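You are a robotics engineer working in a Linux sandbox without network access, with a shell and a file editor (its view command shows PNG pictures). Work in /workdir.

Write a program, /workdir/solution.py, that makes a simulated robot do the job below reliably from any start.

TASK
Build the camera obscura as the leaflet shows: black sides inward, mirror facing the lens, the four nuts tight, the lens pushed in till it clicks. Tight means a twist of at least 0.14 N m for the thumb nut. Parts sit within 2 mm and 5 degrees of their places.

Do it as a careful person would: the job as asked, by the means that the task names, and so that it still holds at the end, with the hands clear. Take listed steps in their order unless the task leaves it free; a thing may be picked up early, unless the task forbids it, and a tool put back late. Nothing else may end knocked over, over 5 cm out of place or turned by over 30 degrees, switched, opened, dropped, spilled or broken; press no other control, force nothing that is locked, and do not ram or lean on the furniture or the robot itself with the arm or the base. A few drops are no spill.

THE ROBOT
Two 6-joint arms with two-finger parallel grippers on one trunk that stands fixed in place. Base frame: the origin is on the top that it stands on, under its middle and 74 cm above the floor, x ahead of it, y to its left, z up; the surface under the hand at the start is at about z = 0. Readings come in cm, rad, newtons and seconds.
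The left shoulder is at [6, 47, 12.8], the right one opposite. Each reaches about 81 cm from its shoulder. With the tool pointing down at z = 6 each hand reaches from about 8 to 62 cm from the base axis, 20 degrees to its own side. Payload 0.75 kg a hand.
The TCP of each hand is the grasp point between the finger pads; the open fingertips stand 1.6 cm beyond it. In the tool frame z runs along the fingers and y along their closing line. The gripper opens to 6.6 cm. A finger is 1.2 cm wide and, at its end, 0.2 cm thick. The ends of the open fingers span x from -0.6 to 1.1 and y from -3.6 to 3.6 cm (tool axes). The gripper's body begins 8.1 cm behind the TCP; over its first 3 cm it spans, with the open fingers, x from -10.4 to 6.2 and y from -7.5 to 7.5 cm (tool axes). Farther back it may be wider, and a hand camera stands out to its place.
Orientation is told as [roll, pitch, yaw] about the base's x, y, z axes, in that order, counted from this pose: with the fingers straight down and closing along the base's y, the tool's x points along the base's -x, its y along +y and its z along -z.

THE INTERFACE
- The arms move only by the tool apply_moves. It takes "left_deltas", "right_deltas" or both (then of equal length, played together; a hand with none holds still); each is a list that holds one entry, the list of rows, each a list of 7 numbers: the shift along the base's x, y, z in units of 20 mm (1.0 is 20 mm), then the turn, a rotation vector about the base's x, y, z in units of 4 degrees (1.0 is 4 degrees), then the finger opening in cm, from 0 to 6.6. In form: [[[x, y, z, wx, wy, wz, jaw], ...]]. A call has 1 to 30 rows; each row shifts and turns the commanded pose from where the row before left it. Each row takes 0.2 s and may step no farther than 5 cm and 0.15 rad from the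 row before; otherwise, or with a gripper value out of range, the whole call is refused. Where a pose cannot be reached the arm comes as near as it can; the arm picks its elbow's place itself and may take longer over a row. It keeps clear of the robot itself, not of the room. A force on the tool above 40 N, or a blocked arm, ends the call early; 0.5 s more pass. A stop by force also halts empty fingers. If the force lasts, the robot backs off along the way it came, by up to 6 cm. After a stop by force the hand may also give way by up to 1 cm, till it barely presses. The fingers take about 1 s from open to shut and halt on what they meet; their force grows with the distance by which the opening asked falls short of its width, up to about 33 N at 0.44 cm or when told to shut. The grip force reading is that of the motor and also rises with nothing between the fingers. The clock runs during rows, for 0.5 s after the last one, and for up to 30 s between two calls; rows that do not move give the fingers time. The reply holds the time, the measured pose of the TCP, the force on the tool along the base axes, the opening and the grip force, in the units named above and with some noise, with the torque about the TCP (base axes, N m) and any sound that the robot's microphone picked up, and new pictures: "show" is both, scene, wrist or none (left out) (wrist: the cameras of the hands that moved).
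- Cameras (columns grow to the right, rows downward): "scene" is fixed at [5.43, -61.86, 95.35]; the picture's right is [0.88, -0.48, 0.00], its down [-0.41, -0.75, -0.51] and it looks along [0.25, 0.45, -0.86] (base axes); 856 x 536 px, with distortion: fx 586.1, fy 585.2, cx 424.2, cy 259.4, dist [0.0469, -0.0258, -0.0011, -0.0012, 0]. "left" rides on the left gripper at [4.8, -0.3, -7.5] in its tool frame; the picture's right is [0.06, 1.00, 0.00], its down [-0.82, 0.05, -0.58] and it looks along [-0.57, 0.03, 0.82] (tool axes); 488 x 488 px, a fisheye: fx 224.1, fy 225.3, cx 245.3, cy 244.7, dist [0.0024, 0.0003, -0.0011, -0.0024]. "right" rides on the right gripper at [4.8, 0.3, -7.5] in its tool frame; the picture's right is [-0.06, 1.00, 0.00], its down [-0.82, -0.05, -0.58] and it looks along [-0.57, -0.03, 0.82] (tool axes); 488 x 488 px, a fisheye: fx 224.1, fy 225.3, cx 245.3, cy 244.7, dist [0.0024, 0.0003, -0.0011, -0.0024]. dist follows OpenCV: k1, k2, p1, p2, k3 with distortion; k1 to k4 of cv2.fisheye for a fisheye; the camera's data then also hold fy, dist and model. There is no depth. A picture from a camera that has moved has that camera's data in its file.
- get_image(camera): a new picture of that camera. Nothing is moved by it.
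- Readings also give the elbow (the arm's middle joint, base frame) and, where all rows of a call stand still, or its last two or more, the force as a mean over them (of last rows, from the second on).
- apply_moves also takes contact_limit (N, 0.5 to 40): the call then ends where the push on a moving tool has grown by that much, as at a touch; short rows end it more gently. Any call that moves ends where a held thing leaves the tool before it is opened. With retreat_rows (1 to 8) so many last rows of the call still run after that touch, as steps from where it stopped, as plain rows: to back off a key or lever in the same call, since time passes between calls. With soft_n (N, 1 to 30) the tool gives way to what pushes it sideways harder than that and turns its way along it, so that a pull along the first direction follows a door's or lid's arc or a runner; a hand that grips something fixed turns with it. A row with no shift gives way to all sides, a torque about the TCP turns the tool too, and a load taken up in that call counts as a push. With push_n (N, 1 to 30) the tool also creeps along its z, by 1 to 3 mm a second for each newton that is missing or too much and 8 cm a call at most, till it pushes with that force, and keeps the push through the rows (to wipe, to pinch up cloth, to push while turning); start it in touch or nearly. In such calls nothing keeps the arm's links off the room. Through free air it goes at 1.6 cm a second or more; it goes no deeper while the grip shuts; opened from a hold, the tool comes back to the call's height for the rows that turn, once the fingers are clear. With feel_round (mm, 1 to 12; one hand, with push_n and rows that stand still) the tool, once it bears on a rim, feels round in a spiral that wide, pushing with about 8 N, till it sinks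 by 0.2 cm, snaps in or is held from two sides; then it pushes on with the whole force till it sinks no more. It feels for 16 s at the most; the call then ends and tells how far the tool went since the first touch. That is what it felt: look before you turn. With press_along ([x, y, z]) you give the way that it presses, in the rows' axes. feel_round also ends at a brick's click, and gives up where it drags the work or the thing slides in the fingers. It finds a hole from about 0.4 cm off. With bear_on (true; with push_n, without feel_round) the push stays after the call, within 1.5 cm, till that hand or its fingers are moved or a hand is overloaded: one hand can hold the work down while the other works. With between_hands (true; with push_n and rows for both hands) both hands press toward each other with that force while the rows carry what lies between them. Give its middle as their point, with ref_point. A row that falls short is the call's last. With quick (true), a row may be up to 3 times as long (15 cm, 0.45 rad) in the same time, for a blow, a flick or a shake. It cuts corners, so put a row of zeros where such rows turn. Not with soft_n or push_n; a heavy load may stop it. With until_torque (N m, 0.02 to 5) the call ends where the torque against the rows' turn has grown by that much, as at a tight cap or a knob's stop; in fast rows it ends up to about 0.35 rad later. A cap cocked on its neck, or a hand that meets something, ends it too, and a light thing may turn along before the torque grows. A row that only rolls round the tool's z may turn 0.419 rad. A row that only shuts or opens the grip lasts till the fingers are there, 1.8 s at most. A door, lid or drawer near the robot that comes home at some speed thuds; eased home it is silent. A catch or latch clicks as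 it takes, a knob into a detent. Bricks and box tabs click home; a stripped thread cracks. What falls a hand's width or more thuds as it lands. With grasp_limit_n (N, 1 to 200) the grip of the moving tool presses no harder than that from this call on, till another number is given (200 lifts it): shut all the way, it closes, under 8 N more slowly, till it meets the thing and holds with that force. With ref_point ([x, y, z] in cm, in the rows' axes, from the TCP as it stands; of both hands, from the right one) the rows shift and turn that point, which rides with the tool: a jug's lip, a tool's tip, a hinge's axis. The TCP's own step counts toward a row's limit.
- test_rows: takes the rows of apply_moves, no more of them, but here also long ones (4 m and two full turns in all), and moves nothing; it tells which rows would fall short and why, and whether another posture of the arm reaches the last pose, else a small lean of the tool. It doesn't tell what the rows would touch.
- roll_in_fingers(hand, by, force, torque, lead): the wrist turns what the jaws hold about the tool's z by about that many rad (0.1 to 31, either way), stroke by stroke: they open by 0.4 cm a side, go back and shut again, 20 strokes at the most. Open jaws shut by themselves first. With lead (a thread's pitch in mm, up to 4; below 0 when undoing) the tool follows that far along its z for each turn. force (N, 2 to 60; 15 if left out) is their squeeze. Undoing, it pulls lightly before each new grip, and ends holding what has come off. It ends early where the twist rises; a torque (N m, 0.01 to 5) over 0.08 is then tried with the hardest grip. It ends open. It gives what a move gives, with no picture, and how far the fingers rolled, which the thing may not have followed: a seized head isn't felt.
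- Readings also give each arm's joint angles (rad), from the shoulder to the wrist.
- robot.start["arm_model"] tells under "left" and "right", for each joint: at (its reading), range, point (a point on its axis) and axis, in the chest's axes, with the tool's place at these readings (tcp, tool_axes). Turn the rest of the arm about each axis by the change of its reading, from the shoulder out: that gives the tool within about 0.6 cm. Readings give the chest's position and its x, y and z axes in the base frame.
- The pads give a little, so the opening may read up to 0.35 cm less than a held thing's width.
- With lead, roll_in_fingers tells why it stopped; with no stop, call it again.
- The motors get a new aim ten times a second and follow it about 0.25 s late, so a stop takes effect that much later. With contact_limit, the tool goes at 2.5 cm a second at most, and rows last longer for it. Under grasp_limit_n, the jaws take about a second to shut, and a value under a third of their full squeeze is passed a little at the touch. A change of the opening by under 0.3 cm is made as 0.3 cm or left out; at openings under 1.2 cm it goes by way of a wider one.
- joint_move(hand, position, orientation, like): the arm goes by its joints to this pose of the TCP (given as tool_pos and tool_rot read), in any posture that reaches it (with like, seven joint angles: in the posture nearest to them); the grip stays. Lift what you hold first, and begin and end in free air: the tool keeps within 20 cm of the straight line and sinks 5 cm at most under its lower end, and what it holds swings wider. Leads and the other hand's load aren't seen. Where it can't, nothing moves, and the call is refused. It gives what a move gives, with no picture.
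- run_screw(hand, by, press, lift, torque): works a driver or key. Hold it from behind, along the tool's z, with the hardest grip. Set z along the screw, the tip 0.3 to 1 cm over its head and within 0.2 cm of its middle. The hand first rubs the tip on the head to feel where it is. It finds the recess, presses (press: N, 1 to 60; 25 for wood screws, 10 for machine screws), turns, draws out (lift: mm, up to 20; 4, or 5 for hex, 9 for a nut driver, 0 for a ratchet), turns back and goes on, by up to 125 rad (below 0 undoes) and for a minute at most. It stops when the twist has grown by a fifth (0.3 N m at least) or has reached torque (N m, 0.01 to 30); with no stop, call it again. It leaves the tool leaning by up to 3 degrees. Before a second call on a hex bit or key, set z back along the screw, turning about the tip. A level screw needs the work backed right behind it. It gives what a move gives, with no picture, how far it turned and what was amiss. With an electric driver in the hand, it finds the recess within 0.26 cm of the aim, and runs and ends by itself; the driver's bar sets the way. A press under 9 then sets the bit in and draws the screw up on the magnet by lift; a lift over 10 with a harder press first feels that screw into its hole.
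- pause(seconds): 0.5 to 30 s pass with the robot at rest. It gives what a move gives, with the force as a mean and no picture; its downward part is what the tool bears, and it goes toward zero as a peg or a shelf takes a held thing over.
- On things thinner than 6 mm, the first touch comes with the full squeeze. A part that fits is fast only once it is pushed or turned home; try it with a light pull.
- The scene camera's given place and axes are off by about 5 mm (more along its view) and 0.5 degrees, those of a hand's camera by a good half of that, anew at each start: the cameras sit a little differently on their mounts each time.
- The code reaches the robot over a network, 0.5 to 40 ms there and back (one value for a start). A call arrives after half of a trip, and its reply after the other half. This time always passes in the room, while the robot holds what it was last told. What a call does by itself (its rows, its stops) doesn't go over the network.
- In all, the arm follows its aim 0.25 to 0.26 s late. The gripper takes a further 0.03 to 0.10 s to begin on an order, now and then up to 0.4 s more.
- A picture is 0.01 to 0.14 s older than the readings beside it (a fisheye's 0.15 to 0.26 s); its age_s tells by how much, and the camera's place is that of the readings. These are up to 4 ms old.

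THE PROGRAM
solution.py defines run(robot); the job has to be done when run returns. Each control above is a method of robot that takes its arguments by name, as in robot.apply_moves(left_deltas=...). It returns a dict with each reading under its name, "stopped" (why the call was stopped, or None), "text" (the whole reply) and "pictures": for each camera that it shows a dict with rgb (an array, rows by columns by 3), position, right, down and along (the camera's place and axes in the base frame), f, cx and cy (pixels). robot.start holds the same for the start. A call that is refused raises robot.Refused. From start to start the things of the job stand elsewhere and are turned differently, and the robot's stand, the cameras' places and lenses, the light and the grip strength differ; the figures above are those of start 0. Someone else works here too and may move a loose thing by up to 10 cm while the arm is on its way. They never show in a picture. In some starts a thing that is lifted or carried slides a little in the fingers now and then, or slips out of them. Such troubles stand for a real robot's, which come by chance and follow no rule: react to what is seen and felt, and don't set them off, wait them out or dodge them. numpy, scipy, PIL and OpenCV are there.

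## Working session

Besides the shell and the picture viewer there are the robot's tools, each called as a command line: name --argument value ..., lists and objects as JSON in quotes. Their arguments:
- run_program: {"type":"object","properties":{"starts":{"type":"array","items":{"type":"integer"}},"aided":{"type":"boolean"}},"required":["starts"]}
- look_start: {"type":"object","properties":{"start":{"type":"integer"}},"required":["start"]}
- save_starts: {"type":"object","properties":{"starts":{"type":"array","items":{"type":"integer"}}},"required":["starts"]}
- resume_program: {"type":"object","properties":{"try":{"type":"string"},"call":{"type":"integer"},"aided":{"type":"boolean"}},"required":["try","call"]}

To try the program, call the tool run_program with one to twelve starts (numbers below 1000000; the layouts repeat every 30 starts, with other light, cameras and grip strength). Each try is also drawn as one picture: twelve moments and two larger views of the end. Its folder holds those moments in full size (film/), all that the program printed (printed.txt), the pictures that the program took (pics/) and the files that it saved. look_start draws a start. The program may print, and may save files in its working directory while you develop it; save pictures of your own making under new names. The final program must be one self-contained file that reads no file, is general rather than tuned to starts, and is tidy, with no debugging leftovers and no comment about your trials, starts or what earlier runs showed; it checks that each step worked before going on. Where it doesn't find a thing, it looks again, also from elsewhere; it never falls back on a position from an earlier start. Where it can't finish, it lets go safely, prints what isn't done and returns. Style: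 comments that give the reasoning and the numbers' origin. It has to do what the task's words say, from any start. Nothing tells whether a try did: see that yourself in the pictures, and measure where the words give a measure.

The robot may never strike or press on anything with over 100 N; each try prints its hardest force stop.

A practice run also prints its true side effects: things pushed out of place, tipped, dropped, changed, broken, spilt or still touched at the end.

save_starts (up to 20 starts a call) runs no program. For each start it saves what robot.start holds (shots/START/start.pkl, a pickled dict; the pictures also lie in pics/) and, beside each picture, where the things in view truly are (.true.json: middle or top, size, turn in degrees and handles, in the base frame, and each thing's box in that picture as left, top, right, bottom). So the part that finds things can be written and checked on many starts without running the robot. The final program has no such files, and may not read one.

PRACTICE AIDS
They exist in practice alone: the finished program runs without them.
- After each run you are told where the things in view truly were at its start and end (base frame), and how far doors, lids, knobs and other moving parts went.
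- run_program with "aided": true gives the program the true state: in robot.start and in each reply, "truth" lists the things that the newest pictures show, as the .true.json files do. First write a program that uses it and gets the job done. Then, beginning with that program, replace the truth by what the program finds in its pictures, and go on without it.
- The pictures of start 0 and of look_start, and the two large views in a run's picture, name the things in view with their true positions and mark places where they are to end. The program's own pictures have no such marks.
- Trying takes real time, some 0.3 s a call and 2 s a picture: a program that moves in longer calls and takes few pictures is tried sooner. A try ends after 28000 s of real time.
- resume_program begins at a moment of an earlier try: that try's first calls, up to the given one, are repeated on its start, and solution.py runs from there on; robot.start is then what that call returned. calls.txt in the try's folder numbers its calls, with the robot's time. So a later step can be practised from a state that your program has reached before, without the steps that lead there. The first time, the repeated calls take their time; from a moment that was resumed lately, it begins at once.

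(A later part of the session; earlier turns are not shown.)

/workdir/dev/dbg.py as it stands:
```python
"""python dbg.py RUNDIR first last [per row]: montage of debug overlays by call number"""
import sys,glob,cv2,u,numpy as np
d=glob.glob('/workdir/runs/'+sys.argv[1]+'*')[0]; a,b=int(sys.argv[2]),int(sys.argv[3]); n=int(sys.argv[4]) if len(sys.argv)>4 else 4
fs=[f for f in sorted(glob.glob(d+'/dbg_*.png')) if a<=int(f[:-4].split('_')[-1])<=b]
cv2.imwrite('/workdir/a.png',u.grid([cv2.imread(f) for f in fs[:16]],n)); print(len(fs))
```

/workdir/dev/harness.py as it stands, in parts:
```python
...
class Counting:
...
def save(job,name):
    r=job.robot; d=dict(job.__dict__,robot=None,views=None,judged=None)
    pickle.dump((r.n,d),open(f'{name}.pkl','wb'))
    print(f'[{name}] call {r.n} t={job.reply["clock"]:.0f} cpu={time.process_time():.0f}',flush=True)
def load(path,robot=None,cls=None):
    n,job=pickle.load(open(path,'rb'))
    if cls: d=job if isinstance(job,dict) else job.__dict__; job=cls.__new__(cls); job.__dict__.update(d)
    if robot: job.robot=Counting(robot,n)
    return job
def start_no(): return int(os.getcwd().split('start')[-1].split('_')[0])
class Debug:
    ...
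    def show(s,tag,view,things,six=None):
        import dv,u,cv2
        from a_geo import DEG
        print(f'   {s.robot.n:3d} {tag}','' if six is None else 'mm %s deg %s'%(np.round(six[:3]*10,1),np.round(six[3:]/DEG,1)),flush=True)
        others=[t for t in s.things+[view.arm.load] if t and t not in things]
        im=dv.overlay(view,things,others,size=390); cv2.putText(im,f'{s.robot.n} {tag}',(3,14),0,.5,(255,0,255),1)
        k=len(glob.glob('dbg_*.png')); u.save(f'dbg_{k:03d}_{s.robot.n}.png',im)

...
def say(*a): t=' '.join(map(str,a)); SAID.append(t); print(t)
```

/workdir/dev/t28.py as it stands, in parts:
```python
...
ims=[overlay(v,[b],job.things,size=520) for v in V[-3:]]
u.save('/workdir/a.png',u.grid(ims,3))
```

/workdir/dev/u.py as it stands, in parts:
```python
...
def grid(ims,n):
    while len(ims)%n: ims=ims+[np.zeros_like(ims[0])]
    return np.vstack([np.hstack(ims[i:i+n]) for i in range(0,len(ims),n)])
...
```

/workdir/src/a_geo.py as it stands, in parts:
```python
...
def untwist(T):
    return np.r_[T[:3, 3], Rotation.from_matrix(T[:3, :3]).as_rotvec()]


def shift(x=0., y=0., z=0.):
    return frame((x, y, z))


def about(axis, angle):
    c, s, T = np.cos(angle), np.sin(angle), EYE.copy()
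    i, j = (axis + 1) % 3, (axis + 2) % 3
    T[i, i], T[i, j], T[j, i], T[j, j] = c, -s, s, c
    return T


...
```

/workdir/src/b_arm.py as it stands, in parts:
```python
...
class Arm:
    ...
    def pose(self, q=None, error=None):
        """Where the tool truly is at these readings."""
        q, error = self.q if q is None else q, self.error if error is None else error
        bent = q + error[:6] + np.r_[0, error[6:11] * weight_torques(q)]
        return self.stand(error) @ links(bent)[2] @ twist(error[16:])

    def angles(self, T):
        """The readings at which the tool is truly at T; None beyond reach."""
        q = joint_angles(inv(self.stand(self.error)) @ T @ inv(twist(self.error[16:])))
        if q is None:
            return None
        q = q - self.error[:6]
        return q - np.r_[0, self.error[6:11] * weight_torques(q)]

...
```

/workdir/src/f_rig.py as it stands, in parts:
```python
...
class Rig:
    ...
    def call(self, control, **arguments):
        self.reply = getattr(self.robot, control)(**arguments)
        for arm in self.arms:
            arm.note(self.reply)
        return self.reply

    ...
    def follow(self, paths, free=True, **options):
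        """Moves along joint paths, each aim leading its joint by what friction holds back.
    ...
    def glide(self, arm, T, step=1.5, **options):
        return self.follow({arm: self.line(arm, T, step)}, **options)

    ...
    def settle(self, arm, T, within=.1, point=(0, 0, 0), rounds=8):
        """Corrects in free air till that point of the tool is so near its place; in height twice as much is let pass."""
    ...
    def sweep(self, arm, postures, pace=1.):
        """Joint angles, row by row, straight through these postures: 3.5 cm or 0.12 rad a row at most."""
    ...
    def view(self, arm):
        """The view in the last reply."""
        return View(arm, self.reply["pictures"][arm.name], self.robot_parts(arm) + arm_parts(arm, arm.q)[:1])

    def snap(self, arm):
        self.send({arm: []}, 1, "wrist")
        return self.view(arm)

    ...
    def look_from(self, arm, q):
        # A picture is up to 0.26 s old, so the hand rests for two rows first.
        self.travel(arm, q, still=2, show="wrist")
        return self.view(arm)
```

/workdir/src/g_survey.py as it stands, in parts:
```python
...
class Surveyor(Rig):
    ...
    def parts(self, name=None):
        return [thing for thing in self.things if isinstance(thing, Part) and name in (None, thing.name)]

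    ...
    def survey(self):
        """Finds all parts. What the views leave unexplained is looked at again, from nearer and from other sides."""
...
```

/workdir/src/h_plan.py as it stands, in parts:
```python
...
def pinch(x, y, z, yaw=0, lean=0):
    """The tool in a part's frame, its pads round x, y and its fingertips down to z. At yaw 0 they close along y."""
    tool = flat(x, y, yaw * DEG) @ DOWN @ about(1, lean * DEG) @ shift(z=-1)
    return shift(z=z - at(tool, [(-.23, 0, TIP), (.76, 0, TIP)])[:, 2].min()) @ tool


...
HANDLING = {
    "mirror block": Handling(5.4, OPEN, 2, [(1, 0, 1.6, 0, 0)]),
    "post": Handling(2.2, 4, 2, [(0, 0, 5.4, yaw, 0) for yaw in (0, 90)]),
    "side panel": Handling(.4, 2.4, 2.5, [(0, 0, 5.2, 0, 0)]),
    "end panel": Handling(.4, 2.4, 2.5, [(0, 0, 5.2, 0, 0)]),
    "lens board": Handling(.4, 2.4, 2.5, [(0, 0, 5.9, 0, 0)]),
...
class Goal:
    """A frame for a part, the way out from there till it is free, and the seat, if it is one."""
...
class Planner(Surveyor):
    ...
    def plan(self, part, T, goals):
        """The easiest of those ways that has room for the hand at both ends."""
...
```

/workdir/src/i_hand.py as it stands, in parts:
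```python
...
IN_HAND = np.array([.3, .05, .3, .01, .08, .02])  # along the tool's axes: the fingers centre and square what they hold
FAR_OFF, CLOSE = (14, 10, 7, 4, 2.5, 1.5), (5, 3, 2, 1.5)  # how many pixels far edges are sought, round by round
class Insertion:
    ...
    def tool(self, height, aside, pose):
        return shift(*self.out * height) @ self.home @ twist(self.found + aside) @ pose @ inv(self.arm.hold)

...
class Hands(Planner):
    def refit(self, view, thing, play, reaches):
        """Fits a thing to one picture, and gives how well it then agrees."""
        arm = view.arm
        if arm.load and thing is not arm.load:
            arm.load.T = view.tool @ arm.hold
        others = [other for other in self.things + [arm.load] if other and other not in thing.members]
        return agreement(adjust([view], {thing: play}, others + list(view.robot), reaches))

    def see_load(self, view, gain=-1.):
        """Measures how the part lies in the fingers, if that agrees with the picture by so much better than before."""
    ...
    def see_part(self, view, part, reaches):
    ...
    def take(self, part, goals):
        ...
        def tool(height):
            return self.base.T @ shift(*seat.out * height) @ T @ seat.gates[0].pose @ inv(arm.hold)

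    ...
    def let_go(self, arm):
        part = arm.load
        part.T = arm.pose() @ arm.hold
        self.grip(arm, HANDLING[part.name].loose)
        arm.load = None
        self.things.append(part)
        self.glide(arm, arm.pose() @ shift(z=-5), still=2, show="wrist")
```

```bash
cd /workdir; cut -c1-150 runs/026_start18/log.txt | head -70;  cut -c1-150 runs/026_start24/log.txt | head -70
```

```text
survey 0 31 agree 0.84 missing []
[survey] call 23 t=102 cpu=54
    25 part 0.83 mm [ 0.3  0.3 -0.6] deg [-0.  -0.  -0.3]
  take mirror block right cost 3.0 lean 15
    27 part 0.87 mm [0.2 0.  0.2] deg [-0. -0.  0.]
    30 at grasp off mm [-0.7  0.1 -0.4] deg [ 0.   0.1 -0. ] Fz -4.5 gap 6.59
    31 shut off mm [-0.5  1.3  0.5] deg [ 0.1 -0.   0.4] Fz -0.5 gap 5.3
    32 hold 0.17 0.66 mm [-0.5  0.2 -1.1] deg [-0.2  2.5 -0.8]
    33 hold 0.13 0.01 mm [ 0.7 -0.4  2.2] deg [-0.4 -5.3  1. ]
    33 build 0.70 mm [-0.1 -0.7  0.5] deg [-0.1  0.3 -0.2]
    35 hold 0.22 0.00 mm [ 0.8 -0.3  3.2] deg [-0.3 -4.8  0.4]
    35 build 0.71 mm [-0.1  0.1  0. ] deg [-0.   0.1 -0. ]
    36   hover 0.83 off mm [ 0.7 -0.1  8.3] deg [ 0.3 -0.1  0.1] Fz 5.5 gap 5.3
    37    step h 0.82 push -0.7 off mm [ 0.7  0.  -0. ] deg [ 0.5 -0.3  0. ] Fz 4.8 gap 5.3
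    38    step h 0.83 push -1.2 off mm [ 0.7 -0.   0. ] deg [ 0.6 -0.4  0.1] Fz 4.3 gap 5.3
    39    step h 0.83 push -2.7 off mm [ 0.7 -0.   0. ] deg [ 0.6 -0.4  0.1] Fz 2.8 gap 5.3
    40    step h 0.83 push -2.4 off mm [ 0.7 -0.   0. ] deg [ 0.6 -0.4  0.1] Fz 3.1 gap 5.3
    41    step h 0.83 push -3.4 off mm [ 0.7 -0.   0. ] deg [ 0.6 -0.4  0.1] Fz 2.1 gap 5.3
    42    step h 0.83 push -3.3 off mm [ 0.6 -0.   0. ] deg [ 0.6 -0.3  0.1] Fz 2.2 gap 5.3
    43    step h 0.83 push -8.1 off mm [0.6 0.1 0. ] deg [ 0.6 -0.3  0.1] Fz -2.5 gap 5.3
    44    step h 0.83 push -6.5 off mm [0.6 0.1 0. ] deg [ 0.6 -0.3  0.1] Fz -1.0 gap 5.3
    45    step h 0.83 push -6.3 off mm [0.6 0.1 0. ] deg [ 0.6 -0.3  0.1] Fz -0.8 gap 5.3
    46    step h 0.83 push -6.6 off mm [0.6 0.1 0. ] deg [ 0.6 -0.3  0.1] Fz -1.1 gap 5.3
    47    step h 0.84 push -6.0 off mm [ 0.5  0.1 -0. ] deg [ 0.6 -0.3  0.1] Fz -0.5 gap 5.3
    48    step h 0.84 push -7.1 off mm [ 0.5  0.1 -0. ] deg [ 0.6 -0.3  0.1] Fz -1.5 gap 5.3
    49    step h 0.84 push -7.8 off mm [ 0.6  0.1 -0. ] deg [ 0.6 -0.3  0.1] Fz -2.2 gap 5.3
    50    step h 0.84 push -6.0 off mm [ 0.6  0.1 -0. ] deg [ 0.6 -0.3  0.1] Fz -0.5 gap 5.3
  gate 0.4 dab 0 h 0.84 want [0. 0. 0.] landed [0.9 0.1 0. ]
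    52   hover 1.10 off mm [-0.7 -0.1 11. ] deg [ 0.5 -0.   0. ] Fz 0.0 gap 5.3
    53    step h 1.10 push -2.7 off mm [-1.2  0.1 -0. ] deg [ 0.5 -0.   0.3] Fz 0.1 gap 5.3
    54    step h 1.10 push -3.2 off mm [-1.2  0.1 -0. ] deg [ 0.5 -0.   0.3] Fz -0.4 gap 5.3
    55    step h 1.10 push -2.6 off mm [-1.2  0.1 -0. ] deg [ 0.5 -0.   0.3] Fz 0.2 gap 5.3
    56    step h 1.10 push -3.4 off mm [-1.1  0.1 -0. ] deg [ 0.6 -0.1  0.3] Fz -0.6 gap 5.3
    57    step h 1.10 push -3.2 off mm [-1.1  0.2  0. ] deg [ 0.6 -0.1  0.3] Fz -0.4 gap 5.3
    58    step h 1.09 push 2.1 off mm [-1.1  0.4 -0. ] deg [ 0.6 -0.1  0.3] Fz 4.8 gap 5.3
    59    step h 1.07 push 2.2 off mm [-0.9  0.6 -0. ] deg [ 0.7 -0.1  0.4] Fz 4.9 gap 5.3
    60    step h 1.07 push -2.2 off mm [-0.9  0.6 -0. ] deg [ 0.7 -0.1  0.4] Fz 0.6 gap 5.3
    61    step h 1.07 push -2.4 off mm [-0.9  0.6 -0. ] deg [ 0.7 -0.1  0.4] Fz 0.4 gap 5.3
    62    step h 1.07 push -3.1 off mm [-0.9  0.5 -0. ] deg [ 0.7 -0.1  0.4] Fz -0.3 gap 5.3
    63    step h 1.07 push -1.8 off mm [-0.9  0.5 -0. ] deg [ 0.7 -0.1  0.4] Fz 1.0 gap 5.3
    64    step h 1.07 push -2.3 off mm [-0.9  0.5 -0. ] deg [ 0.7 -0.1  0.4] Fz 0.5 gap 5.3
    65    step h 1.07 push -3.0 off mm [-0.9  0.5 -0. ] deg [ 0.7 -0.1  0.4] Fz -0.2 gap 5.3
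    66    step h 1.07 push -2.1 off mm [-0.9  0.5 -0. ] deg [ 0.7 -0.1  0.4] Fz 0.7 gap 5.3
  gate 0.4 dab 1 h 1.07 want [-0.6 -0.1  0.1] landed [-1.3  0.6  0.2]
    68   hover 1.45 off mm [-0.3 -0.2 14.5] deg [ 0.4 -0.1 -0. ] Fz 1.1 gap 5.3
    69    step h 1.13 push -0.5 off mm [-0.3 -1.  -0. ] deg [ 0.4 -0.   0.1] Fz 0.6 gap 5.3
    70    step h 0.93 push 4.7 off mm [ 0.3 -1.   0. ] deg [ 0.4 -0.1  0.2] Fz 5.8 gap 5.3
  gate 0.4 dab 2 h 0.93 want [-0.2 -0.6  0.1] landed [ 0.4 -1.4  0.1]
    72   hover 1.30 off mm [ 0.1  0.2 13. ] deg [ 0.7 -0.2  0.3] Fz 1.0 gap 5.3
    73    step h 0.97 push 3.5 off mm [-0.5 -0.7 -0. ] deg [ 0.5 -0.1  0.3] Fz 4.5 gap 5.3
  gate 0.4 dab 3 h 0.97 want [-0.2  0.4 -0. ] landed [-0.7 -1.   0.1]
    75   hover 0.87 off mm [-0.3 -0.6  8.7] deg [ 0.8 -0.1  0.3] Fz 2.0 gap 5.3
    76    step h 0.87 push -1.6 off mm [-0.1 -0.   0. ] deg [ 0.8 -0.1  0.1] Fz -0.5 gap 5.3
    77    step h 0.87 push -3.9 off mm [-0.1  0.   0. ] deg [ 0.9 -0.1  0.1] Fz -2.7 gap 5.3
    78    step h 0.88 push -2.8 off mm [-0.1  0.1  0. ] deg [ 0.9 -0.1  0.1] Fz -1.6 gap 5.3
    79    step h 0.89 push -1.5 off mm [0.  0.2 0. ] deg [ 0.9 -0.1  0.1] Fz -0.4 gap 5.3
    80    step h 0.87 push 2.9 off mm [ 0.   0.4 -0. ] deg [ 1.  -0.1  0.2] Fz 4.0 gap 5.3
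    81    step h 0.87 push 1.9 off mm [ 0.   0.4 -0. ] deg [ 1.  -0.1  0.2] Fz 3.0 gap 5.3
    82    step h 0.87 push 2.0 off mm [ 0.   0.4 -0. ] deg [ 1.  -0.1  0.2] Fz 3.1 gap 5.3
    83    step h 0.87 push 1.0 off mm [ 0.   0.4 -0. ] deg [ 1.  -0.1  0.2] Fz 2.1 gap 5.3
    84    step h 0.87 push -0.0 off mm [ 0.   0.4 -0. ] deg [ 1.  -0.1  0.2] Fz 1.1 gap 5.3
    85    step h 0.87 push 1.0 off mm [0.  0.3 0. ] deg [ 1.  -0.1  0.2] Fz 2.1 gap 5.3
    86    step h 0.87 push 0.7 off mm [0.  0.3 0. ] deg [ 1.  -0.1  0.2] Fz 1.8 gap 5.3
    87    step h 0.87 push 0.6 off mm [0.  0.3 0. ] deg [ 1.  -0.1  0.2] Fz 1.7 gap 5.3
    88    step h 0.87 push -0.7 off mm [ 0.   0.2 -0. ] deg [ 1.  -0.1  0.2] Fz 0.4 gap 5.3
    89    step h 0.87 push 0.4 off mm [ 0.   0.2 -0. ] deg [ 1.  -0.1  0.2] Fz 1.5 gap 5.3
  gate 0.4 dab 4 h 0.87 want [0.2 0.9 0. ] landed [0.  0.3 0.1]
    91   hover 0.98 off mm [-0.7 -0.6  9.8] deg [ 1.  -0.1  0.4] Fz 0.1 gap 5.3
    92    step h 0.91 push 3.6 off mm [ 0.4  1.6 -0. ] deg [ 1.3 -0.2  0.2] Fz 4.6 gap 5.3
  gate 0.4 dab 5 h 0.91 want [ 0.4  1.8 -0. ] landed [0.6 2.2 0.1]
survey 0 33 agree 0.80 missing ['lens b']
survey 0 33 agree 0.80 missing ['lens b']
survey 1 37 agree 0.80 missing []
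[survey] call 30 t=161 cpu=70
    32 part 0.86 mm [-0.   1.2 -0. ] deg [-0.3  0.   0.6]
  take mirror block right cost 0.0 lean 0
    34 part 0.82 mm [-0.4 -0.4  0. ] deg [-0.4 -0.   0.1]
    36 at grasp off mm [ 0.6 -0.1 -0.8] deg [ 0.1 -0.1 -0.3] Fz 1.7 gap 6.61
    37 shut off mm [ 0.   0.1 -0.7] deg [ 0.  -0.  -0.5] Fz 1.2 gap 5.28
    38 hold 0.79 0.88 mm [-0.2 -0.2  0.2] deg [ 0.2 -0.1  0.1]
    39 hold 0.39 0.25 mm [ 1.  -0.2 -0.7] deg [-0.1  0.9 -0.1]
    39 build 0.72 mm [-0.2  0.5  0.4] deg [0.1 0.  0.1]
    41 hold 0.43 0.50 mm [ 0.3 -0.1 -0.3] deg [0.1 0.1 0.1]
    41 build 0.72 mm [-0.1  0.1 -0. ] deg [ 0.1 -0.1 -0. ]
    42    slid h 1.06 off mm [ 0.1 -0.1 -0. ] deg [0.1 0.1 0.4] Fz 3.7 gap 5.28
    43   hover 0.77 off mm [-0.5  0.5  7.7] deg [-0.1  0.7 -0.3] Fz 1.4 gap 5.28
    44    step h 0.59 push 3.0 off mm [ 0.3  0.4 -0. ] deg [-0.1  0.8 -0.3] Fz 4.4 gap 5.28
    45    step h 0.53 push 8.5 off mm [-0.3  0.1 -0. ] deg [0.3 1.3 0.1] Fz 9.9 gap 5.28
  gate 0.4 dab 0 h 0.53 want [0. 0. 0.] landed [-0.4  0.1  0.1]
    47   hover 0.86 off mm [-0.3 -1.7  8.6] deg [-0.3  0.6  0.2] Fz 0.2 gap 5.28
    48    step h 0.63 push 0.1 off mm [ 0.8 -0.1 -0. ] deg [ 0.1  0.9 -0.2] Fz 0.9 gap 5.28
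    49    step h 0.51 push 7.7 off mm [ 0.4 -0.2  0. ] deg [-0.1  1.1 -0. ] Fz 8.5 gap 5.28
  gate 0.4 dab 1 h 0.51 want [ 0.6 -0.   0. ] landed [ 0.6 -0.2 -0. ]
    51   hover 0.76 off mm [0.7 0.7 7.6] deg [-0.1  0.7 -0. ] Fz 0.5 gap 5.28
    52    step h 0.52 push -0.1 off mm [ 0.9  0.5 -0. ] deg [0.  1.1 0.3] Fz 0.4 gap 5.28
    53    step h 0.46 push 8.0 off mm [-0.6  0.3  0. ] deg [0.1 1.6 0.2] Fz 8.5 gap 5.28
  gate 0.4 dab 2 h 0.46 want [0.1 0.9 0.1] landed [-0.9  0.5  0.1]
    55   hover 0.77 off mm [-0.1 -1.1  7.7] deg [-0.   0.8  0.2] Fz -1.0 gap 5.28
    56    step h 0.70 push 1.9 off mm [-0.5  0.9 -0. ] deg [ 0.5  1.2 -0.1] Fz 2.2 gap 5.28
    57    step h 0.69 push 4.6 off mm [-0.5  0.5 -0. ] deg [ 0.2  1.2 -0.1] Fz 4.9 gap 5.28
  gate 0.4 dab 3 h 0.69 want [0.5 1.2 0. ] landed [-0.7  0.7 -0.1]
    59   hover 1.09 off mm [-1.   0.5 10.9] deg [0.  0.7 0.1] Fz 2.4 gap 5.28
    60    step h 0.80 push -0.8 off mm [ 1.  -0.1 -0. ] deg [ 0.2  0.7 -0.3] Fz -0.3 gap 5.28
    61    step h 0.56 push 1.0 off mm [ 0.8 -0.5 -0. ] deg [ 0.1  1.1 -0.3] Fz 1.5 gap 5.28
    62    step h 0.46 push 1.4 off mm [ 0.4 -0.4 -0. ] deg [ 0.2  1.3 -0.1] Fz 1.9 gap 5.28
    63    step h 0.40 push 9.6 off mm [ 0.  -0.2 -0. ] deg [ 0.2  1.5 -0. ] Fz 10.1 gap 5.28
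  gate 0.4 dab 4 h 0.40 want [ 0.1 -1.3  0. ] landed [ 0.  -0.3 -0. ]
    64    step h 0.40 push 8.7 off mm [-0.4 -0.1 -0. ] deg [ 0.1  2.  -0.1] Fz 9.2 gap 5.28
mirr r False [5] h 0.40 64
```

```bash
cd /workdir; cd dev; python dbg.py 026_start18 25 36 3; cp ../a.png ../b.png; python dbg.py 026_start11 25 36 3; cd ..; ls runs/026_start11; sed -n 85,93p runs/026_start11/calls.txt | cut -c1-400
```

```text
7
6
calls.txt
dbg_000_23.png
dbg_001_25.png
dbg_002_30.png
dbg_003_31.png
dbg_004_31.png
dbg_005_35.png
dbg_006_35.png
dbg_007_73.png
dbg_008_75.png
dbg_009_78.png
dbg_010_79.png
dbg_011_79.png
dbg_012_81.png
dbg_013_81.png
film
film.png
log.txt
pics
printed.txt
solution.py
step0.pkl
survey.pkl
85 193.6 s apply_moves
86 194.3 s apply_moves
87 196.2 s apply_moves
88 197.6 s apply_moves
89 199.1 s apply_moves
90 200.7 s apply_moves
91 202.1 s apply_moves
92 203.8 s apply_moves
```

View /workdir/b.png

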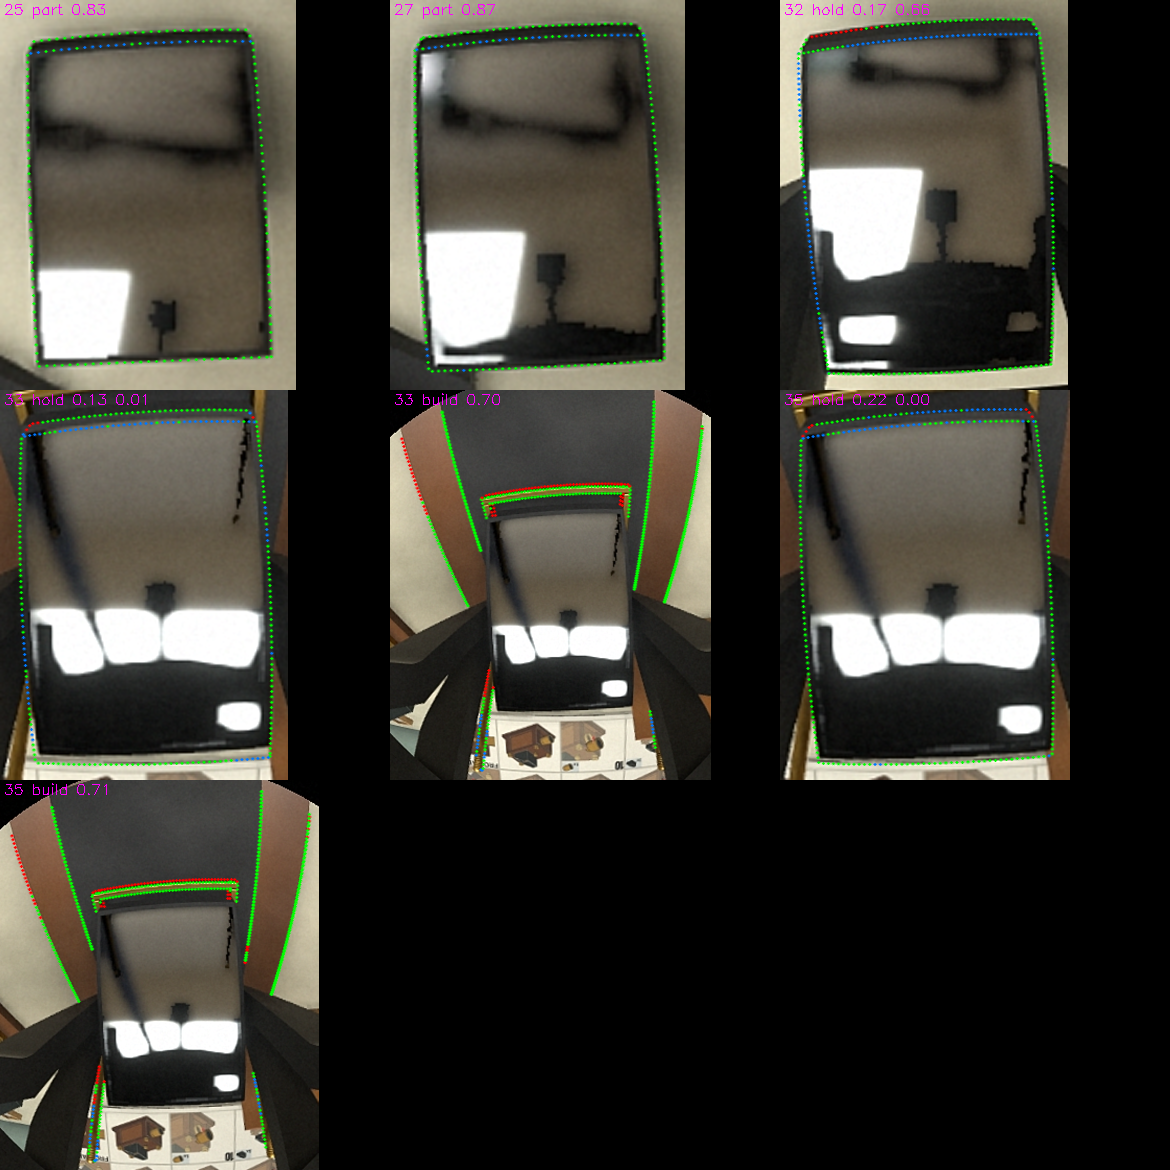

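```bash
cd /workdir; ls runs/026_start18/pics | grep -v json | tail -8 | tr '\n' ' '; ls runs/026_start11/pics | grep -v json | tail -12| tr '\n' ' '; ls runs/026_start24/pics | grep -v json | tail -6| tr '\n' ' '; ls runs/026_start18/film; cat dev/u.py dev/dv.py
```

```text
031_left.png 033_left.png 034_left.png 038_right.png 040_right.png 046_right.png 047_right.png 050_right.png 031_left.png 035_right.png 037_right.png 043_right.png 044_right.png 049_right.png 088_right.png 091_left.png 093_left.png 096_left.png 098_left.png 100_left.png 045_left.png 048_right.png 050_right.png 054_right.png 056_right.png 058_right.png 00_0s.png
01_23s.png
02_63s.png
03_87s.png
04_134s.png
05_168s.png
06_198s.png
07_244s.png
08_285s.png
09_332s.png
10_410s.png
11_478s.png
import numpy as np, cv2, json
def load(path):
    c=json.load(open(path.replace('.png','.json')))
    c={k:(np.array(v) if isinstance(v,list) else v) for k,v in c.items()}
    c['rgb']=cv2.imread(path)[:,:,::-1].copy()
    return c
def projc(c,X):
    if c['model']=='fisheye':
        r=np.hypot(X[...,0],X[...,1])+1e-12; th=np.arctan2(r,X[...,2]); k=c['dist']; t2=th*th
        d=th*(1+t2*(k[0]+t2*(k[1]+t2*(k[2]+t2*k[3]))))/r
        return np.stack([c['f']*X[...,0]*d+c['cx'],c['fy']*X[...,1]*d+c['cy']],-1)
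    x=X[...,0]/X[...,2]; y=X[...,1]/X[...,2]; k1,k2,p1,p2,k3=c['dist']; r2=x*x+y*y
    g=1+r2*(k1+r2*(k2+r2*k3))
    return np.stack([c['f']*(x*g+2*p1*x*y+p2*(r2+2*x*x))+c['cx'],c['fy']*(y*g+p1*(r2+2*y*y)+2*p2*x*y)+c['cy']],-1)
def axes(c): return np.stack([c['right'],c['down'],c['along']],1)
def proj(c,P): return projc(c,(np.asarray(P,float)-c['position'])@axes(c))
def planeview(c,o,u,v,w,h,s):
    a,b=np.meshgrid(np.arange(int(w*s))/s,np.arange(int(h*s))/s)
    P=np.array(o,float)+a[...,None]*np.array(u,float)+b[...,None]*np.array(v,float)
    m=proj(c,P).astype(np.float32)
    return cv2.remap(c['rgb'],m[...,0],m[...,1],cv2.INTER_CUBIC)
def save(p,im): cv2.imwrite(p,np.ascontiguousarray(im[:,:,::-1]))
def grid(ims,n):
    while len(ims)%n: ims=ims+[np.zeros_like(ims[0])]
    return np.vstack([np.hstack(ims[i:i+n]) for i in range(0,len(ims),n)])
def lookat(c,P,half,size=400):
    """pinhole view centred on world point P, half = half width in cm at that distance, world z up"""
    d=np.array(P,float)-c['position']; r=np.linalg.norm(d); d/=r
    x=np.cross(d,[0,0,1.]) if abs(d[2])<0.97 else c['right']-d*(d@c['right'])
    x/=np.linalg.norm(x); y=np.cross(d,x)
    return planeview(c,np.array(P)-half*x-half*y,x,y,2*half+1e-6,2*half+1e-6,size/2/half)
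import sys,pickle,json,time,os
os.environ.setdefault('OMP_NUM_THREADS','1'); os.environ.setdefault('OPENBLAS_NUM_THREADS','1')
sys.path.insert(0,'/workdir/src')
from e_find import *
import u
np.set_printoptions(precision=2,suppress=True,linewidth=200)
STARTS=[0,1,5,6,9,10,15,22,23,28]
def survey(s,run='010'):
    L=pickle.load(open(f'/workdir/runs/{run}_start{s}/log.pkl','rb'))
    arms=[Arm(n,L[0]) for n in ('left','right')]; V=[]
    for r in L[1:]:
        for a in arms:
            a.note(r)
            if a.name in r['pictures']: V.append(View(a,r['pictures'][a.name]))
    return arms,V
SH={'camera base':BASE,'grooved post':POST,'top plate':PLATE,'viewing hood':HOOD,'mirror block':MIRROR,'frosted screen':SCREEN,'thumb nut':NUT,'side panel':SIDE,'end panel':END,'lens board':BOARD}
def truth(s):
    th={}
    for c in ('scene','left','right'):
        for t in json.load(open(f'/workdir/shots/{s%30}/pics/000_{c}.true.json'))['things']: th[(t['name'],tuple(t['centre']))]=t
    out=[]
    for t in th.values():
        n=t['name']; x,y,_=t['centre']; T=flat(x,y,t['yaw']*DEG,t['foot_top_z'][0])
        if n=='lens board': T=T@shift(y=.5)
        if n=='grooved post' and t['tilt']: continue
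        out.append(Thing(SH[n],T,n))
        if 'panel' in n or 'board' in n: out.append(Thing(STAND,shift(z=-.8)@T,'stand'))
    return out
def overlay(view,things,others=(),size=300,crop=True,pad=10,raw=False):
    E=[e for e in [view.edges(t,[*things,*others]) for t in things] if e]
    uv=np.vstack([view.pixels(e.in_camera()) for e in E]) if E else np.zeros((0,2))
    lo,hi=(np.maximum(uv.min(0)-pad,0).astype(int),np.minimum(uv.max(0)+pad,487).astype(int)) if crop and len(uv) else (np.array([0,0]),np.array([488,488]))
    zoom=size/(hi-lo).max()
    im=cv2.resize(view.rgb[lo[1]:hi[1],lo[0]:hi[0]],None,fx=zoom,fy=zoom,interpolation=cv2.INTER_CUBIC)
    for e in [] if raw else E:
        e.match(2)
        for p,a,st in zip(view.pixels(e.in_camera()),e.agreement(),e.strong):
            q=(p-lo+.5)*zoom-.5
            cv2.circle(im,tuple(np.round(q*16).astype(int)),14,(0,255,0) if a>.5 else (255,0,0) if st else (0,120,255),-1,cv2.LINE_AA,4)
    out=np.zeros((size,size,3),np.uint8); h,w=min(size,im.shape[0]),min(size,im.shape[1]); out[:h,:w]=im[:h,:w]; return out
```

```bash
cd /workdir/dev; cat > pics.py <<'E'
"""python pics.py per_row size file...  -> a.png (files relative to runs/, globs allowed)"""
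import sys,glob,cv2,u
n,size=int(sys.argv[1]),int(sys.argv[2]); ims=[]
for p in sys.argv[3:]:
    for f in sorted(glob.glob('/workdir/runs/'+p)):
        im=cv2.imread(f); im=cv2.resize(im,(size,int(size*im.shape[0]/im.shape[1])),interpolation=cv2.INTER_AREA); cv2.putText(im,f.split('/')[-1][:-4],(3,14),0,.5,(255,0,255),1); ims.append(im)
h=max(i.shape[0] for i in ims); ims=[cv2.copyMakeBorder(i,0,h-i.shape[0],0,0,cv2.BORDER_CONSTANT) for i in ims]
cv2.imwrite('/workdir/a.png',u.grid(ims,n)); print(len(ims))
E
python pics.py 4 380 '026_start18/pics/04[067]_right.png' '026_start18/pics/050_right.png' '026_start11/pics/04[349]_right.png' '026_start11/pics/088_right.png'
```

```text
8
```

View /workdir/a.png

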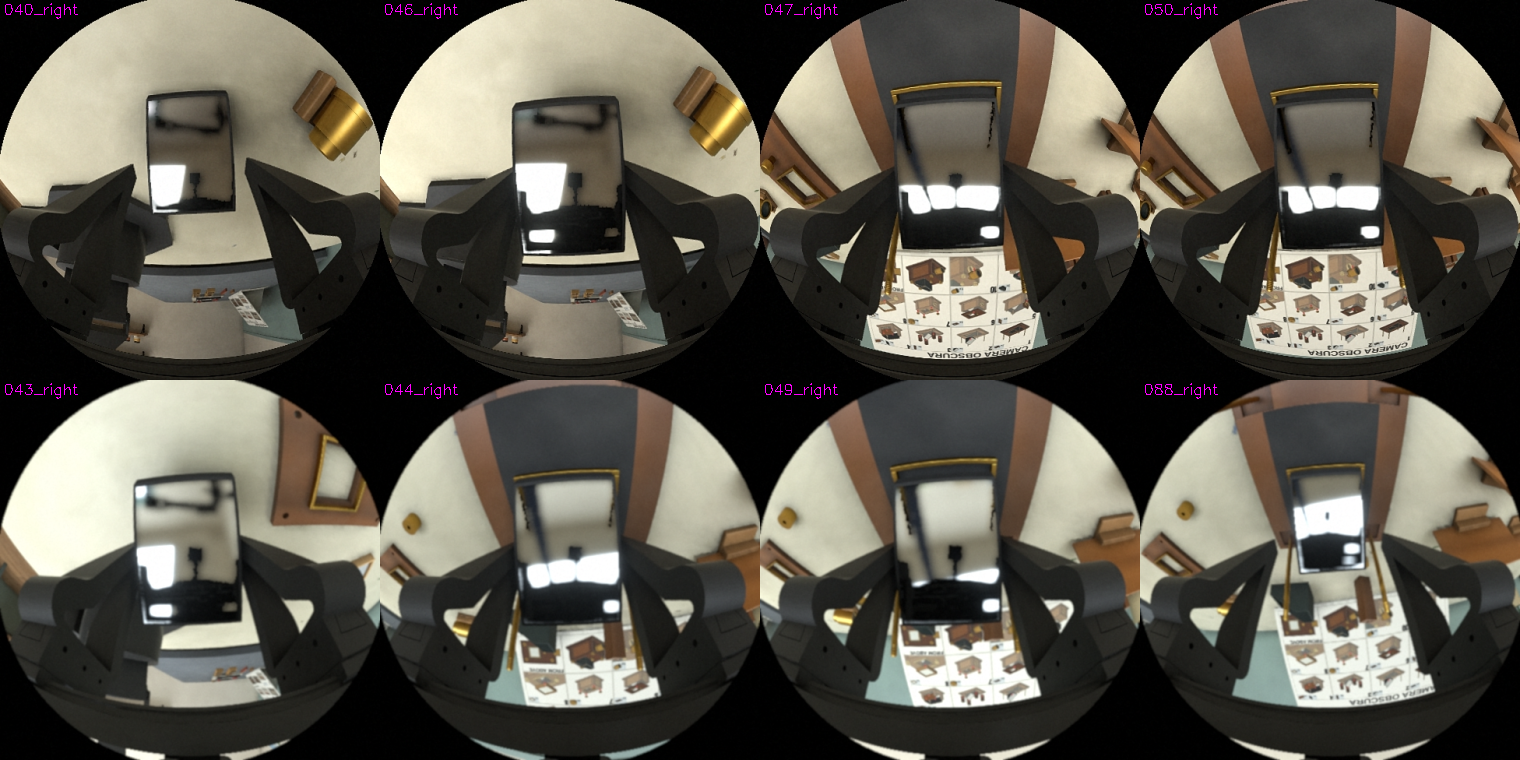

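```bash
cd /workdir; grep -h "survey\] call" runs/026_start*/log.txt; cat > solution.py <<'E'
import os; os.environ['OPENBLAS_NUM_THREADS']='1'
import sys; sys.path.insert(0,'/workdir/dev')
from harness import *
from i_hand import *
class J(Hands,Debug): pass
@quiet
def run(robot):
    job=load('/workdir/runs/026_start%d/survey.pkl'%start_no(),robot,J)
    part=job.parts('mirror block')[0]; T0=part.T
    for x,z in ((1,1.6),(.4,1.6),(1.6,1.6),(1,.3)):
        H=HANDLING['mirror block']; H.grasps=[(pinch(x,0,z,0 if job.right.q[5]>9 else h),0) for h in (0,180)]
        arm,goal=job.take(part,[Goal(part.T,np.array([0,0,2.]))]); h0=arm.hold; P=arm.pose()
        g=inv(arm.hold); say('grasp',x,z,'xaxis',g[0,0].round(1),'tcp',g[:3,3].round(2),'force',job.reply[arm.name+'_grip_force'])
        out=[]
        for d in ((0,0,0),(0,0,10),(6,0,10),(0,0,0),None,(0,0,10),(0,0,0)):
            if d is None: job.call('pause',seconds=8); v=job.snap(arm)
            else: job.follow({arm:job.sweep(arm,[arm.q,arm.angles(shift(*d)@P)],.8)},still=2,show='wrist'); v=job.view(arm)
            f=job.see_load(v); e=untwist(arm.hold@inv(h0)); out.append('%.1f/%.1f'%(e[4]/DEG,(arm.hold[2,3]-h0[2,3])*10))
        say('  ',' '.join(out))
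        job.glide(arm,shift(z=.5)@T0@inv(arm.hold)); job.glide(arm,shift(z=-.05)@T0@inv(arm.hold)); job.let_go(arm); job.see_part(job.view(arm),part,FAR_OFF); T0=part.T
E
```

```text
[survey] call 21 t=90 cpu=53
[survey] call 23 t=102 cpu=54
[survey] call 30 t=161 cpu=70
```

resume_program --try "026_start11" --call 21

```text
start 11: the program ran to its end; ended at 223 s after 77 calls; force stops 0; side effects: none; picture: runs/027_start11/film.png
truly, at the start (base frame, cm): camera base middle [25.6, 3.8, 5.5], turned -9.0 degrees; mirror block middle [18.1, -28.9, 3.1], turned -91.0 degrees; grooved post middle [47.3, 5.7, 4.0], turned -33.0 degrees; grooved post middle [47.2, 30.7, 4.0], turned -141.0 degrees; grooved post middle [8.3, 9.7, 4.0], turned 28.0 degrees; grooved post middle [11.2, 26.6, 4.0], turned -64.0 degrees; side panel middle [25.8, 25.3, 4.6], turned -97.0 degrees; side panel middle [35.2, 22.5, 4.6], turned -82.0 degrees; end panel middle [37.2, 37.5, 4.6], turned -81.0 degrees; lens board middle [20.4, 37.7, 4.6], turned -102.0 degrees; top plate middle [33.4, -25.9, 1.4], turned -177.0 degrees; frosted screen middle [44.7, -40.1, 0.7], turned 22.0 degrees; viewing hood middle [48.3, -7.8, 2.8], turned -98.0 degrees; thumb nut middle [44.9, -17.2, 0.6], turned -105.0 degrees; thumb nut middle [13.2, -15.7, 0.6], turned -120.0 degrees; thumb nut middle [24.2, -12.7, 0.6], turned -24.0 degrees
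truly, at the end (base frame, cm): camera base middle [25.6, 3.8, 5.5], turned -9.0 degrees; mirror block middle [18.4, -27.7, 3.1], turned -90.0 degrees; grooved post middle [47.3, 5.7, 4.0], turned -33.0 degrees; grooved post middle [47.2, 30.7, 4.0], turned -141.0 degrees; grooved post middle [8.3, 9.7, 4.0], turned 28.0 degrees; grooved post middle [11.2, 26.6, 4.0], turned -64.0 degrees; side panel middle [25.8, 25.3, 4.6], turned -97.0 degrees; side panel middle [35.2, 22.5, 4.6], turned -82.0 degrees; end panel middle [37.2, 37.5, 4.6], turned -81.0 degrees; lens board middle [20.4, 37.7, 4.6], turned -102.0 degrees; top plate middle [33.4, -25.9, 1.4], turned -177.0 degrees; frosted screen middle [44.7, -40.1, 0.7], turned 22.0 degrees; viewing hood middle [48.3, -7.8, 2.8], turned -98.0 degrees; thumb nut middle [44.9, -17.2, 0.6], turned -105.0 degrees; thumb nut middle [13.2, -15.7, 0.6], turned -120.0 degrees; thumb nut middle [24.2, -12.7, 0.6], turned -24.0 degrees
grasp 1 1.6 xaxis 1.0 tcp [ 0.94 -0.01  3.26] force 25.1
   -0.0/-0.1 -0.1/0.1 0.0/0.3 0.0/0.1 0.0/0.0 -0.1/0.1 0.1/0.1
grasp 0.4 1.6 xaxis 1.0 tcp [ 0.36 -0.    3.28] force 24.7
   0.0/0.1 -0.1/0.3 -0.1/0.4 0.0/0.1 0.1/0.2 -1.6/5.4 -1.6/5.4
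grasp 1.6 1.6 xaxis 1.0 tcp [ 1.68 -0.02  3.27] force 24.8
   -0.0/-0.1 0.0/0.0 0.0/0.0 -0.0/0.0 0.0/0.0 -0.1/-0.2 0.0/0.1
grasp 1 0.3 xaxis 1.0 tcp [ 1.04 -0.01  2.61] force 25.1
   0.0/0.7 -0.3/5.7 -0.2/6.0 -0.0/6.5 -0.0/6.4 -0.2/6.0 -0.0/6.5
```

```bash
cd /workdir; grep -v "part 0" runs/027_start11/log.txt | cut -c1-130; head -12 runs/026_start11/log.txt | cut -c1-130
```

```text
  take mirror block right cost 0.0 lean 0
    27 at grasp off mm [-0.2  0.7 -0. ] deg [ 0.3 -0.4 -0. ] Fz 2.4 gap 6.6
    28 shut off mm [-0.6  0.2 -0.5] deg [ 0.2 -0.5 -0.1] Fz 6.7 gap 5.31
    29 hold 0.66 0.84 mm [ 0.4 -0.1  0.1] deg [-0.1 -0.1  0.2]
grasp 1 1.6 xaxis 1.0 tcp [ 0.94 -0.01  3.26] force 25.1
    30 hold 0.84 0.84 mm [ 0.1 -0.  -0.1] deg [-0.1 -0.   0.1]
    31 hold 0.87 0.89 mm [-0.1 -0.   0.2] deg [-0.2 -0.1  0.1]
    32 hold 0.89 0.88 mm [-0.   0.   0.2] deg [0.1 0.1 0. ]
    33 hold 0.85 0.85 mm [ 0.1 -0.  -0.2] deg [ 0.1 -0.  -0.2]
    35 hold 0.85 0.85 mm [ 0.  -0.  -0.1] deg [ 0. -0. -0.]
    36 hold 0.87 0.89 mm [-0.1 -0.   0.2] deg [-0.2 -0.1  0.2]
    37 hold 0.86 0.85 mm [ 0.  0. -0.] deg [ 0.1  0.1 -0.2]
   -0.0/-0.1 -0.1/0.1 0.0/0.3 0.0/0.1 0.0/0.0 -0.1/0.1 0.1/0.1
  take mirror block right cost 0.0 lean 0
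    45 at grasp off mm [-0.4  0.2  1.3] deg [ 0.3  0.2 -0.1] Fz 3.7 gap 6.6
    46 shut off mm [-0.4 -0.3  0.7] deg [ 0.  -0.2 -0.3] Fz 11.6 gap 5.31
    47 hold 0.45 0.76 mm [ 0.7 -0.  -0.9] deg [ 0.3 -0.2 -0.2]
grasp 0.4 1.6 xaxis 1.0 tcp [ 0.36 -0.    3.28] force 24.7
    48 hold 0.78 0.78 mm [-0.   0.1  0.1] deg [0.2 0.  0.1]
    49 hold 0.78 0.80 mm [-0.   0.   0.3] deg [-0.1 -0.2  0.1]
    50 hold 0.80 0.80 mm [ 0.  -0.   0.1] deg [ 0.1  0.  -0.1]
    51 hold 0.79 0.79 mm [-0.   0.  -0.3] deg [ 0.1  0.1 -0. ]
    53 hold 0.78 0.76 mm [-0.1  0.1  0.1] deg [ 0.1  0.1 -0. ]
    54 hold 0.54 0.73 mm [-0.1  0.2  5.3] deg [ 0.1 -1.7  0.5]
    55 hold 0.70 0.71 mm [ 0.   0.1 -0. ] deg [0.2 0.  0.1]
   0.0/0.1 -0.1/0.3 -0.1/0.4 0.0/0.1 0.1/0.2 -1.6/5.4 -1.6/5.4
  take mirror block right cost 0.0 lean 0
    63 at grasp off mm [-0.1 -0.4  0.4] deg [-0.   0.   0.2] Fz 4.2 gap 6.6
    64 shut off mm [-0.5 -1.3 -0.8] deg [-0.2  0.3  0.1] Fz 6.9 gap 5.31
    65 hold 0.71 0.80 mm [ 0.4 -0.2  0.5] deg [ 0.1 -0.8  0.1]
grasp 1.6 1.6 xaxis 1.0 tcp [ 1.68 -0.02  3.27] force 24.8
    66 hold 0.81 0.80 mm [ 0.1 -0.  -0.1] deg [ 0.1 -0.  -0. ]
    67 hold 0.87 0.89 mm [-0.2 -0.   0.2] deg [-0.  0. -0.]
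    68 hold 0.88 0.89 mm [ 0.  0. -0.] deg [-0.1  0.   0.1]
    69 hold 0.82 0.82 mm [ 0. -0. -0.] deg [ 0.  -0.  -0.1]
    71 hold 0.82 0.82 mm [ 0.  0. -0.] deg [-0.  0. -0.]
    72 hold 0.87 0.89 mm [ 0.  -0.  -0.2] deg [-0.  -0.1 -0. ]
    73 hold 0.81 0.82 mm [-0.  -0.   0.2] deg [-0.   0.1 -0. ]
   -0.0/-0.1 0.0/0.0 0.0/0.0 -0.0/0.0 0.0/0.0 -0.1/-0.2 0.0/0.1
  take mirror block right cost 0.0 lean 0
    84 at grasp off mm [ 0.2 -0.  -0.2] deg [-0.  -0.2  0.4] Fz 1.7 gap 6.6
    85 shut off mm [-0.1 -0.3 -0.4] deg [-0.  -0.1  0.5] Fz 8.2 gap 5.31
    86 hold 0.66 0.55 mm [ 0.5 -0.1  6.5] deg [-0.   5.   0.2]
grasp 1 0.3 xaxis 1.0 tcp [ 1.04 -0.01  2.61] force 25.1
    87 hold 0.53 0.41 mm [-0.6  0.1  0.7] deg [0.1 0.  0.1]
    88 hold 0.42 0.60 mm [-4.7 -0.1  5. ] deg [-0.2 -0.3 -0. ]
    89 hold 0.57 0.58 mm [-0.1  0.1  0.3] deg [-0.1  0.1 -0. ]
    90 hold 0.59 0.69 mm [-0.2  0.1  0.4] deg [ 0.   0.2 -0.2]
    92 hold 0.69 0.69 mm [ 0.   0.1 -0. ] deg [-0. -0. -0.]
    93 hold 0.60 0.64 mm [ 0.1 -0.  -0.4] deg [-0.1 -0.2  0. ]
    94 hold 0.61 0.67 mm [-0.2  0.1  0.4] deg [ 0.   0.2 -0.1]
   0.0/0.7 -0.3/5.7 -0.2/6.0 -0.0/6.5 -0.0/6.4 -0.2/6.0 -0.0/6.5
survey 0 29 agree 0.73 missing []
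[survey] call 21 t=90 cpu=53
    23 part 0.77 mm [-0.3 -1.5  0. ] deg [-0.   0.  -0.2]
  take mirror block right cost 0.4 lean 15
    25 part 0.76 mm [ 0.3 -0.1  0.4] deg [-0.   0.  -0.2]
    28 at grasp off mm [ 0.6  0.2 -0. ] deg [-0.3  0.3  0.3] Fz -3.4 gap 6.6
    29 shut off mm [0.7 0.1 0.5] deg [-0.3  0.3 -0.2] Fz -0.9 gap 5.31
    30 hold 0.30 0.64 mm [-0.8  0.2 -0.2] deg [-0.1  2.9 -0.5]
    31 hold 0.20 0.82 mm [-1.  -0.2 -0.7] deg [0.  5.4 0.3]
    31 build 0.72 mm [-0.3 -1.2  1.3] deg [-0.2  0.3 -0.1]
    35 hold 0.01 0.00 mm [ 0.3 -0.4  2.6] deg [  0.1 -14.6  -0.1]
    35 build 0.68 mm [ 0.2 -0.4 -0.1] deg [-0.1  0.1 -0.1]
```

```bash
cd /workdir
cat > solution.py <<'E'
import os; os.environ['OPENBLAS_NUM_THREADS']='1'
import sys; sys.path.insert(0,'/workdir/dev')
from harness import *
from i_hand import *
class J(Hands,Debug):
    def see_load(self,view,gain=-1):
        arm=view.arm; part,before=arm.load,arm.hold; fits=[]
        for z,p in ((0,0),(.6,0),(.3,6),(.3,-6)):
            h=shift(z=z+1)@about(1,p*DEG)@shift(z=-1)@before
            part.T,part.pivot=view.tool@h,inv(h)
            fits.append((self.refit(view,part,IN_HAND,FAR_OFF[2:])+.04*(z==0),part.T))
        fit,part.T=max(fits,key=lambda f:f[0]); part.pivot=EYE
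        self.last=untwist(inv(view.tool)@part.T@inv(before))
        self.show('hold '+' '.join('%.2f'%f for f,_ in fits),view,[part],self.last)
        arm.hold=inv(view.tool)@part.T
        return fit
@quiet
def run(robot):
    job=J(Counting(robot)); job.survey(); job.built=[job.base]; save(job,'survey'); res=[]
    for name in ('mirror block','post','post','side panel','end panel','lens board','top plate','nut','nut','screen','hood','lens'):
        ps=[p for p in job.parts(name) if not hasattr(p,'did')]
        part=min(ps,key=lambda p:job.plan(p,p.T,[Goal(p.T,np.array([0,0,3.]))])[0]); part.did=1
        try: arm,goal=job.take(part,[Goal(part.T,np.array([0,0,3.]))])
        except Trouble as e: res.append(name[:4]+':'+str(e)[:10]); continue
        T0=goal.T; q=arm.q; ev=[]; v=None
        def check(tag):
            e=job.last
            if arm.gap<HANDLING[name].width-.35 or arm.gap<.1: ev.append(tag+' DROP'); return False
            if abs(e[2])>.2 or abs(e[4])>2*DEG or abs(e[0])>.2: ev.append('%s %.0f,%.0f,%.0f'%(tag,e[0]*10,e[2]*10,e[4]/DEG))
            return True
        ok=check('lift'); print('gap',arm.gap,job.reply[arm.name+'_grip_force'])
        try:
            for tag,to in (('go',np.r_[HOME[:5],q[5]]),('back',q)):
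                if ok: job.see_load(job.look_from(arm,to)); ok=check(tag)
        except Trouble as e: ev.append(str(e)[:24]); ok=arm.gap>HANDLING[name].width-.35
        res.append(name[:4]+('' if not ev else str(ev)))
        if not ok: print(job.reply['text']); job.snap(arm); break
        job.settle(arm,shift(z=1.3 if part.kind.stand else .6)@T0@inv(arm.hold),.06,arm.hold[:3,3],6); job.glide(arm,shift(z=.05)@T0@inv(arm.hold)); job.let_go(arm); job.see_part(job.view(arm),part,FAR_OFF)
    say(' '.join(res))
E
```

```text
(no output)
```

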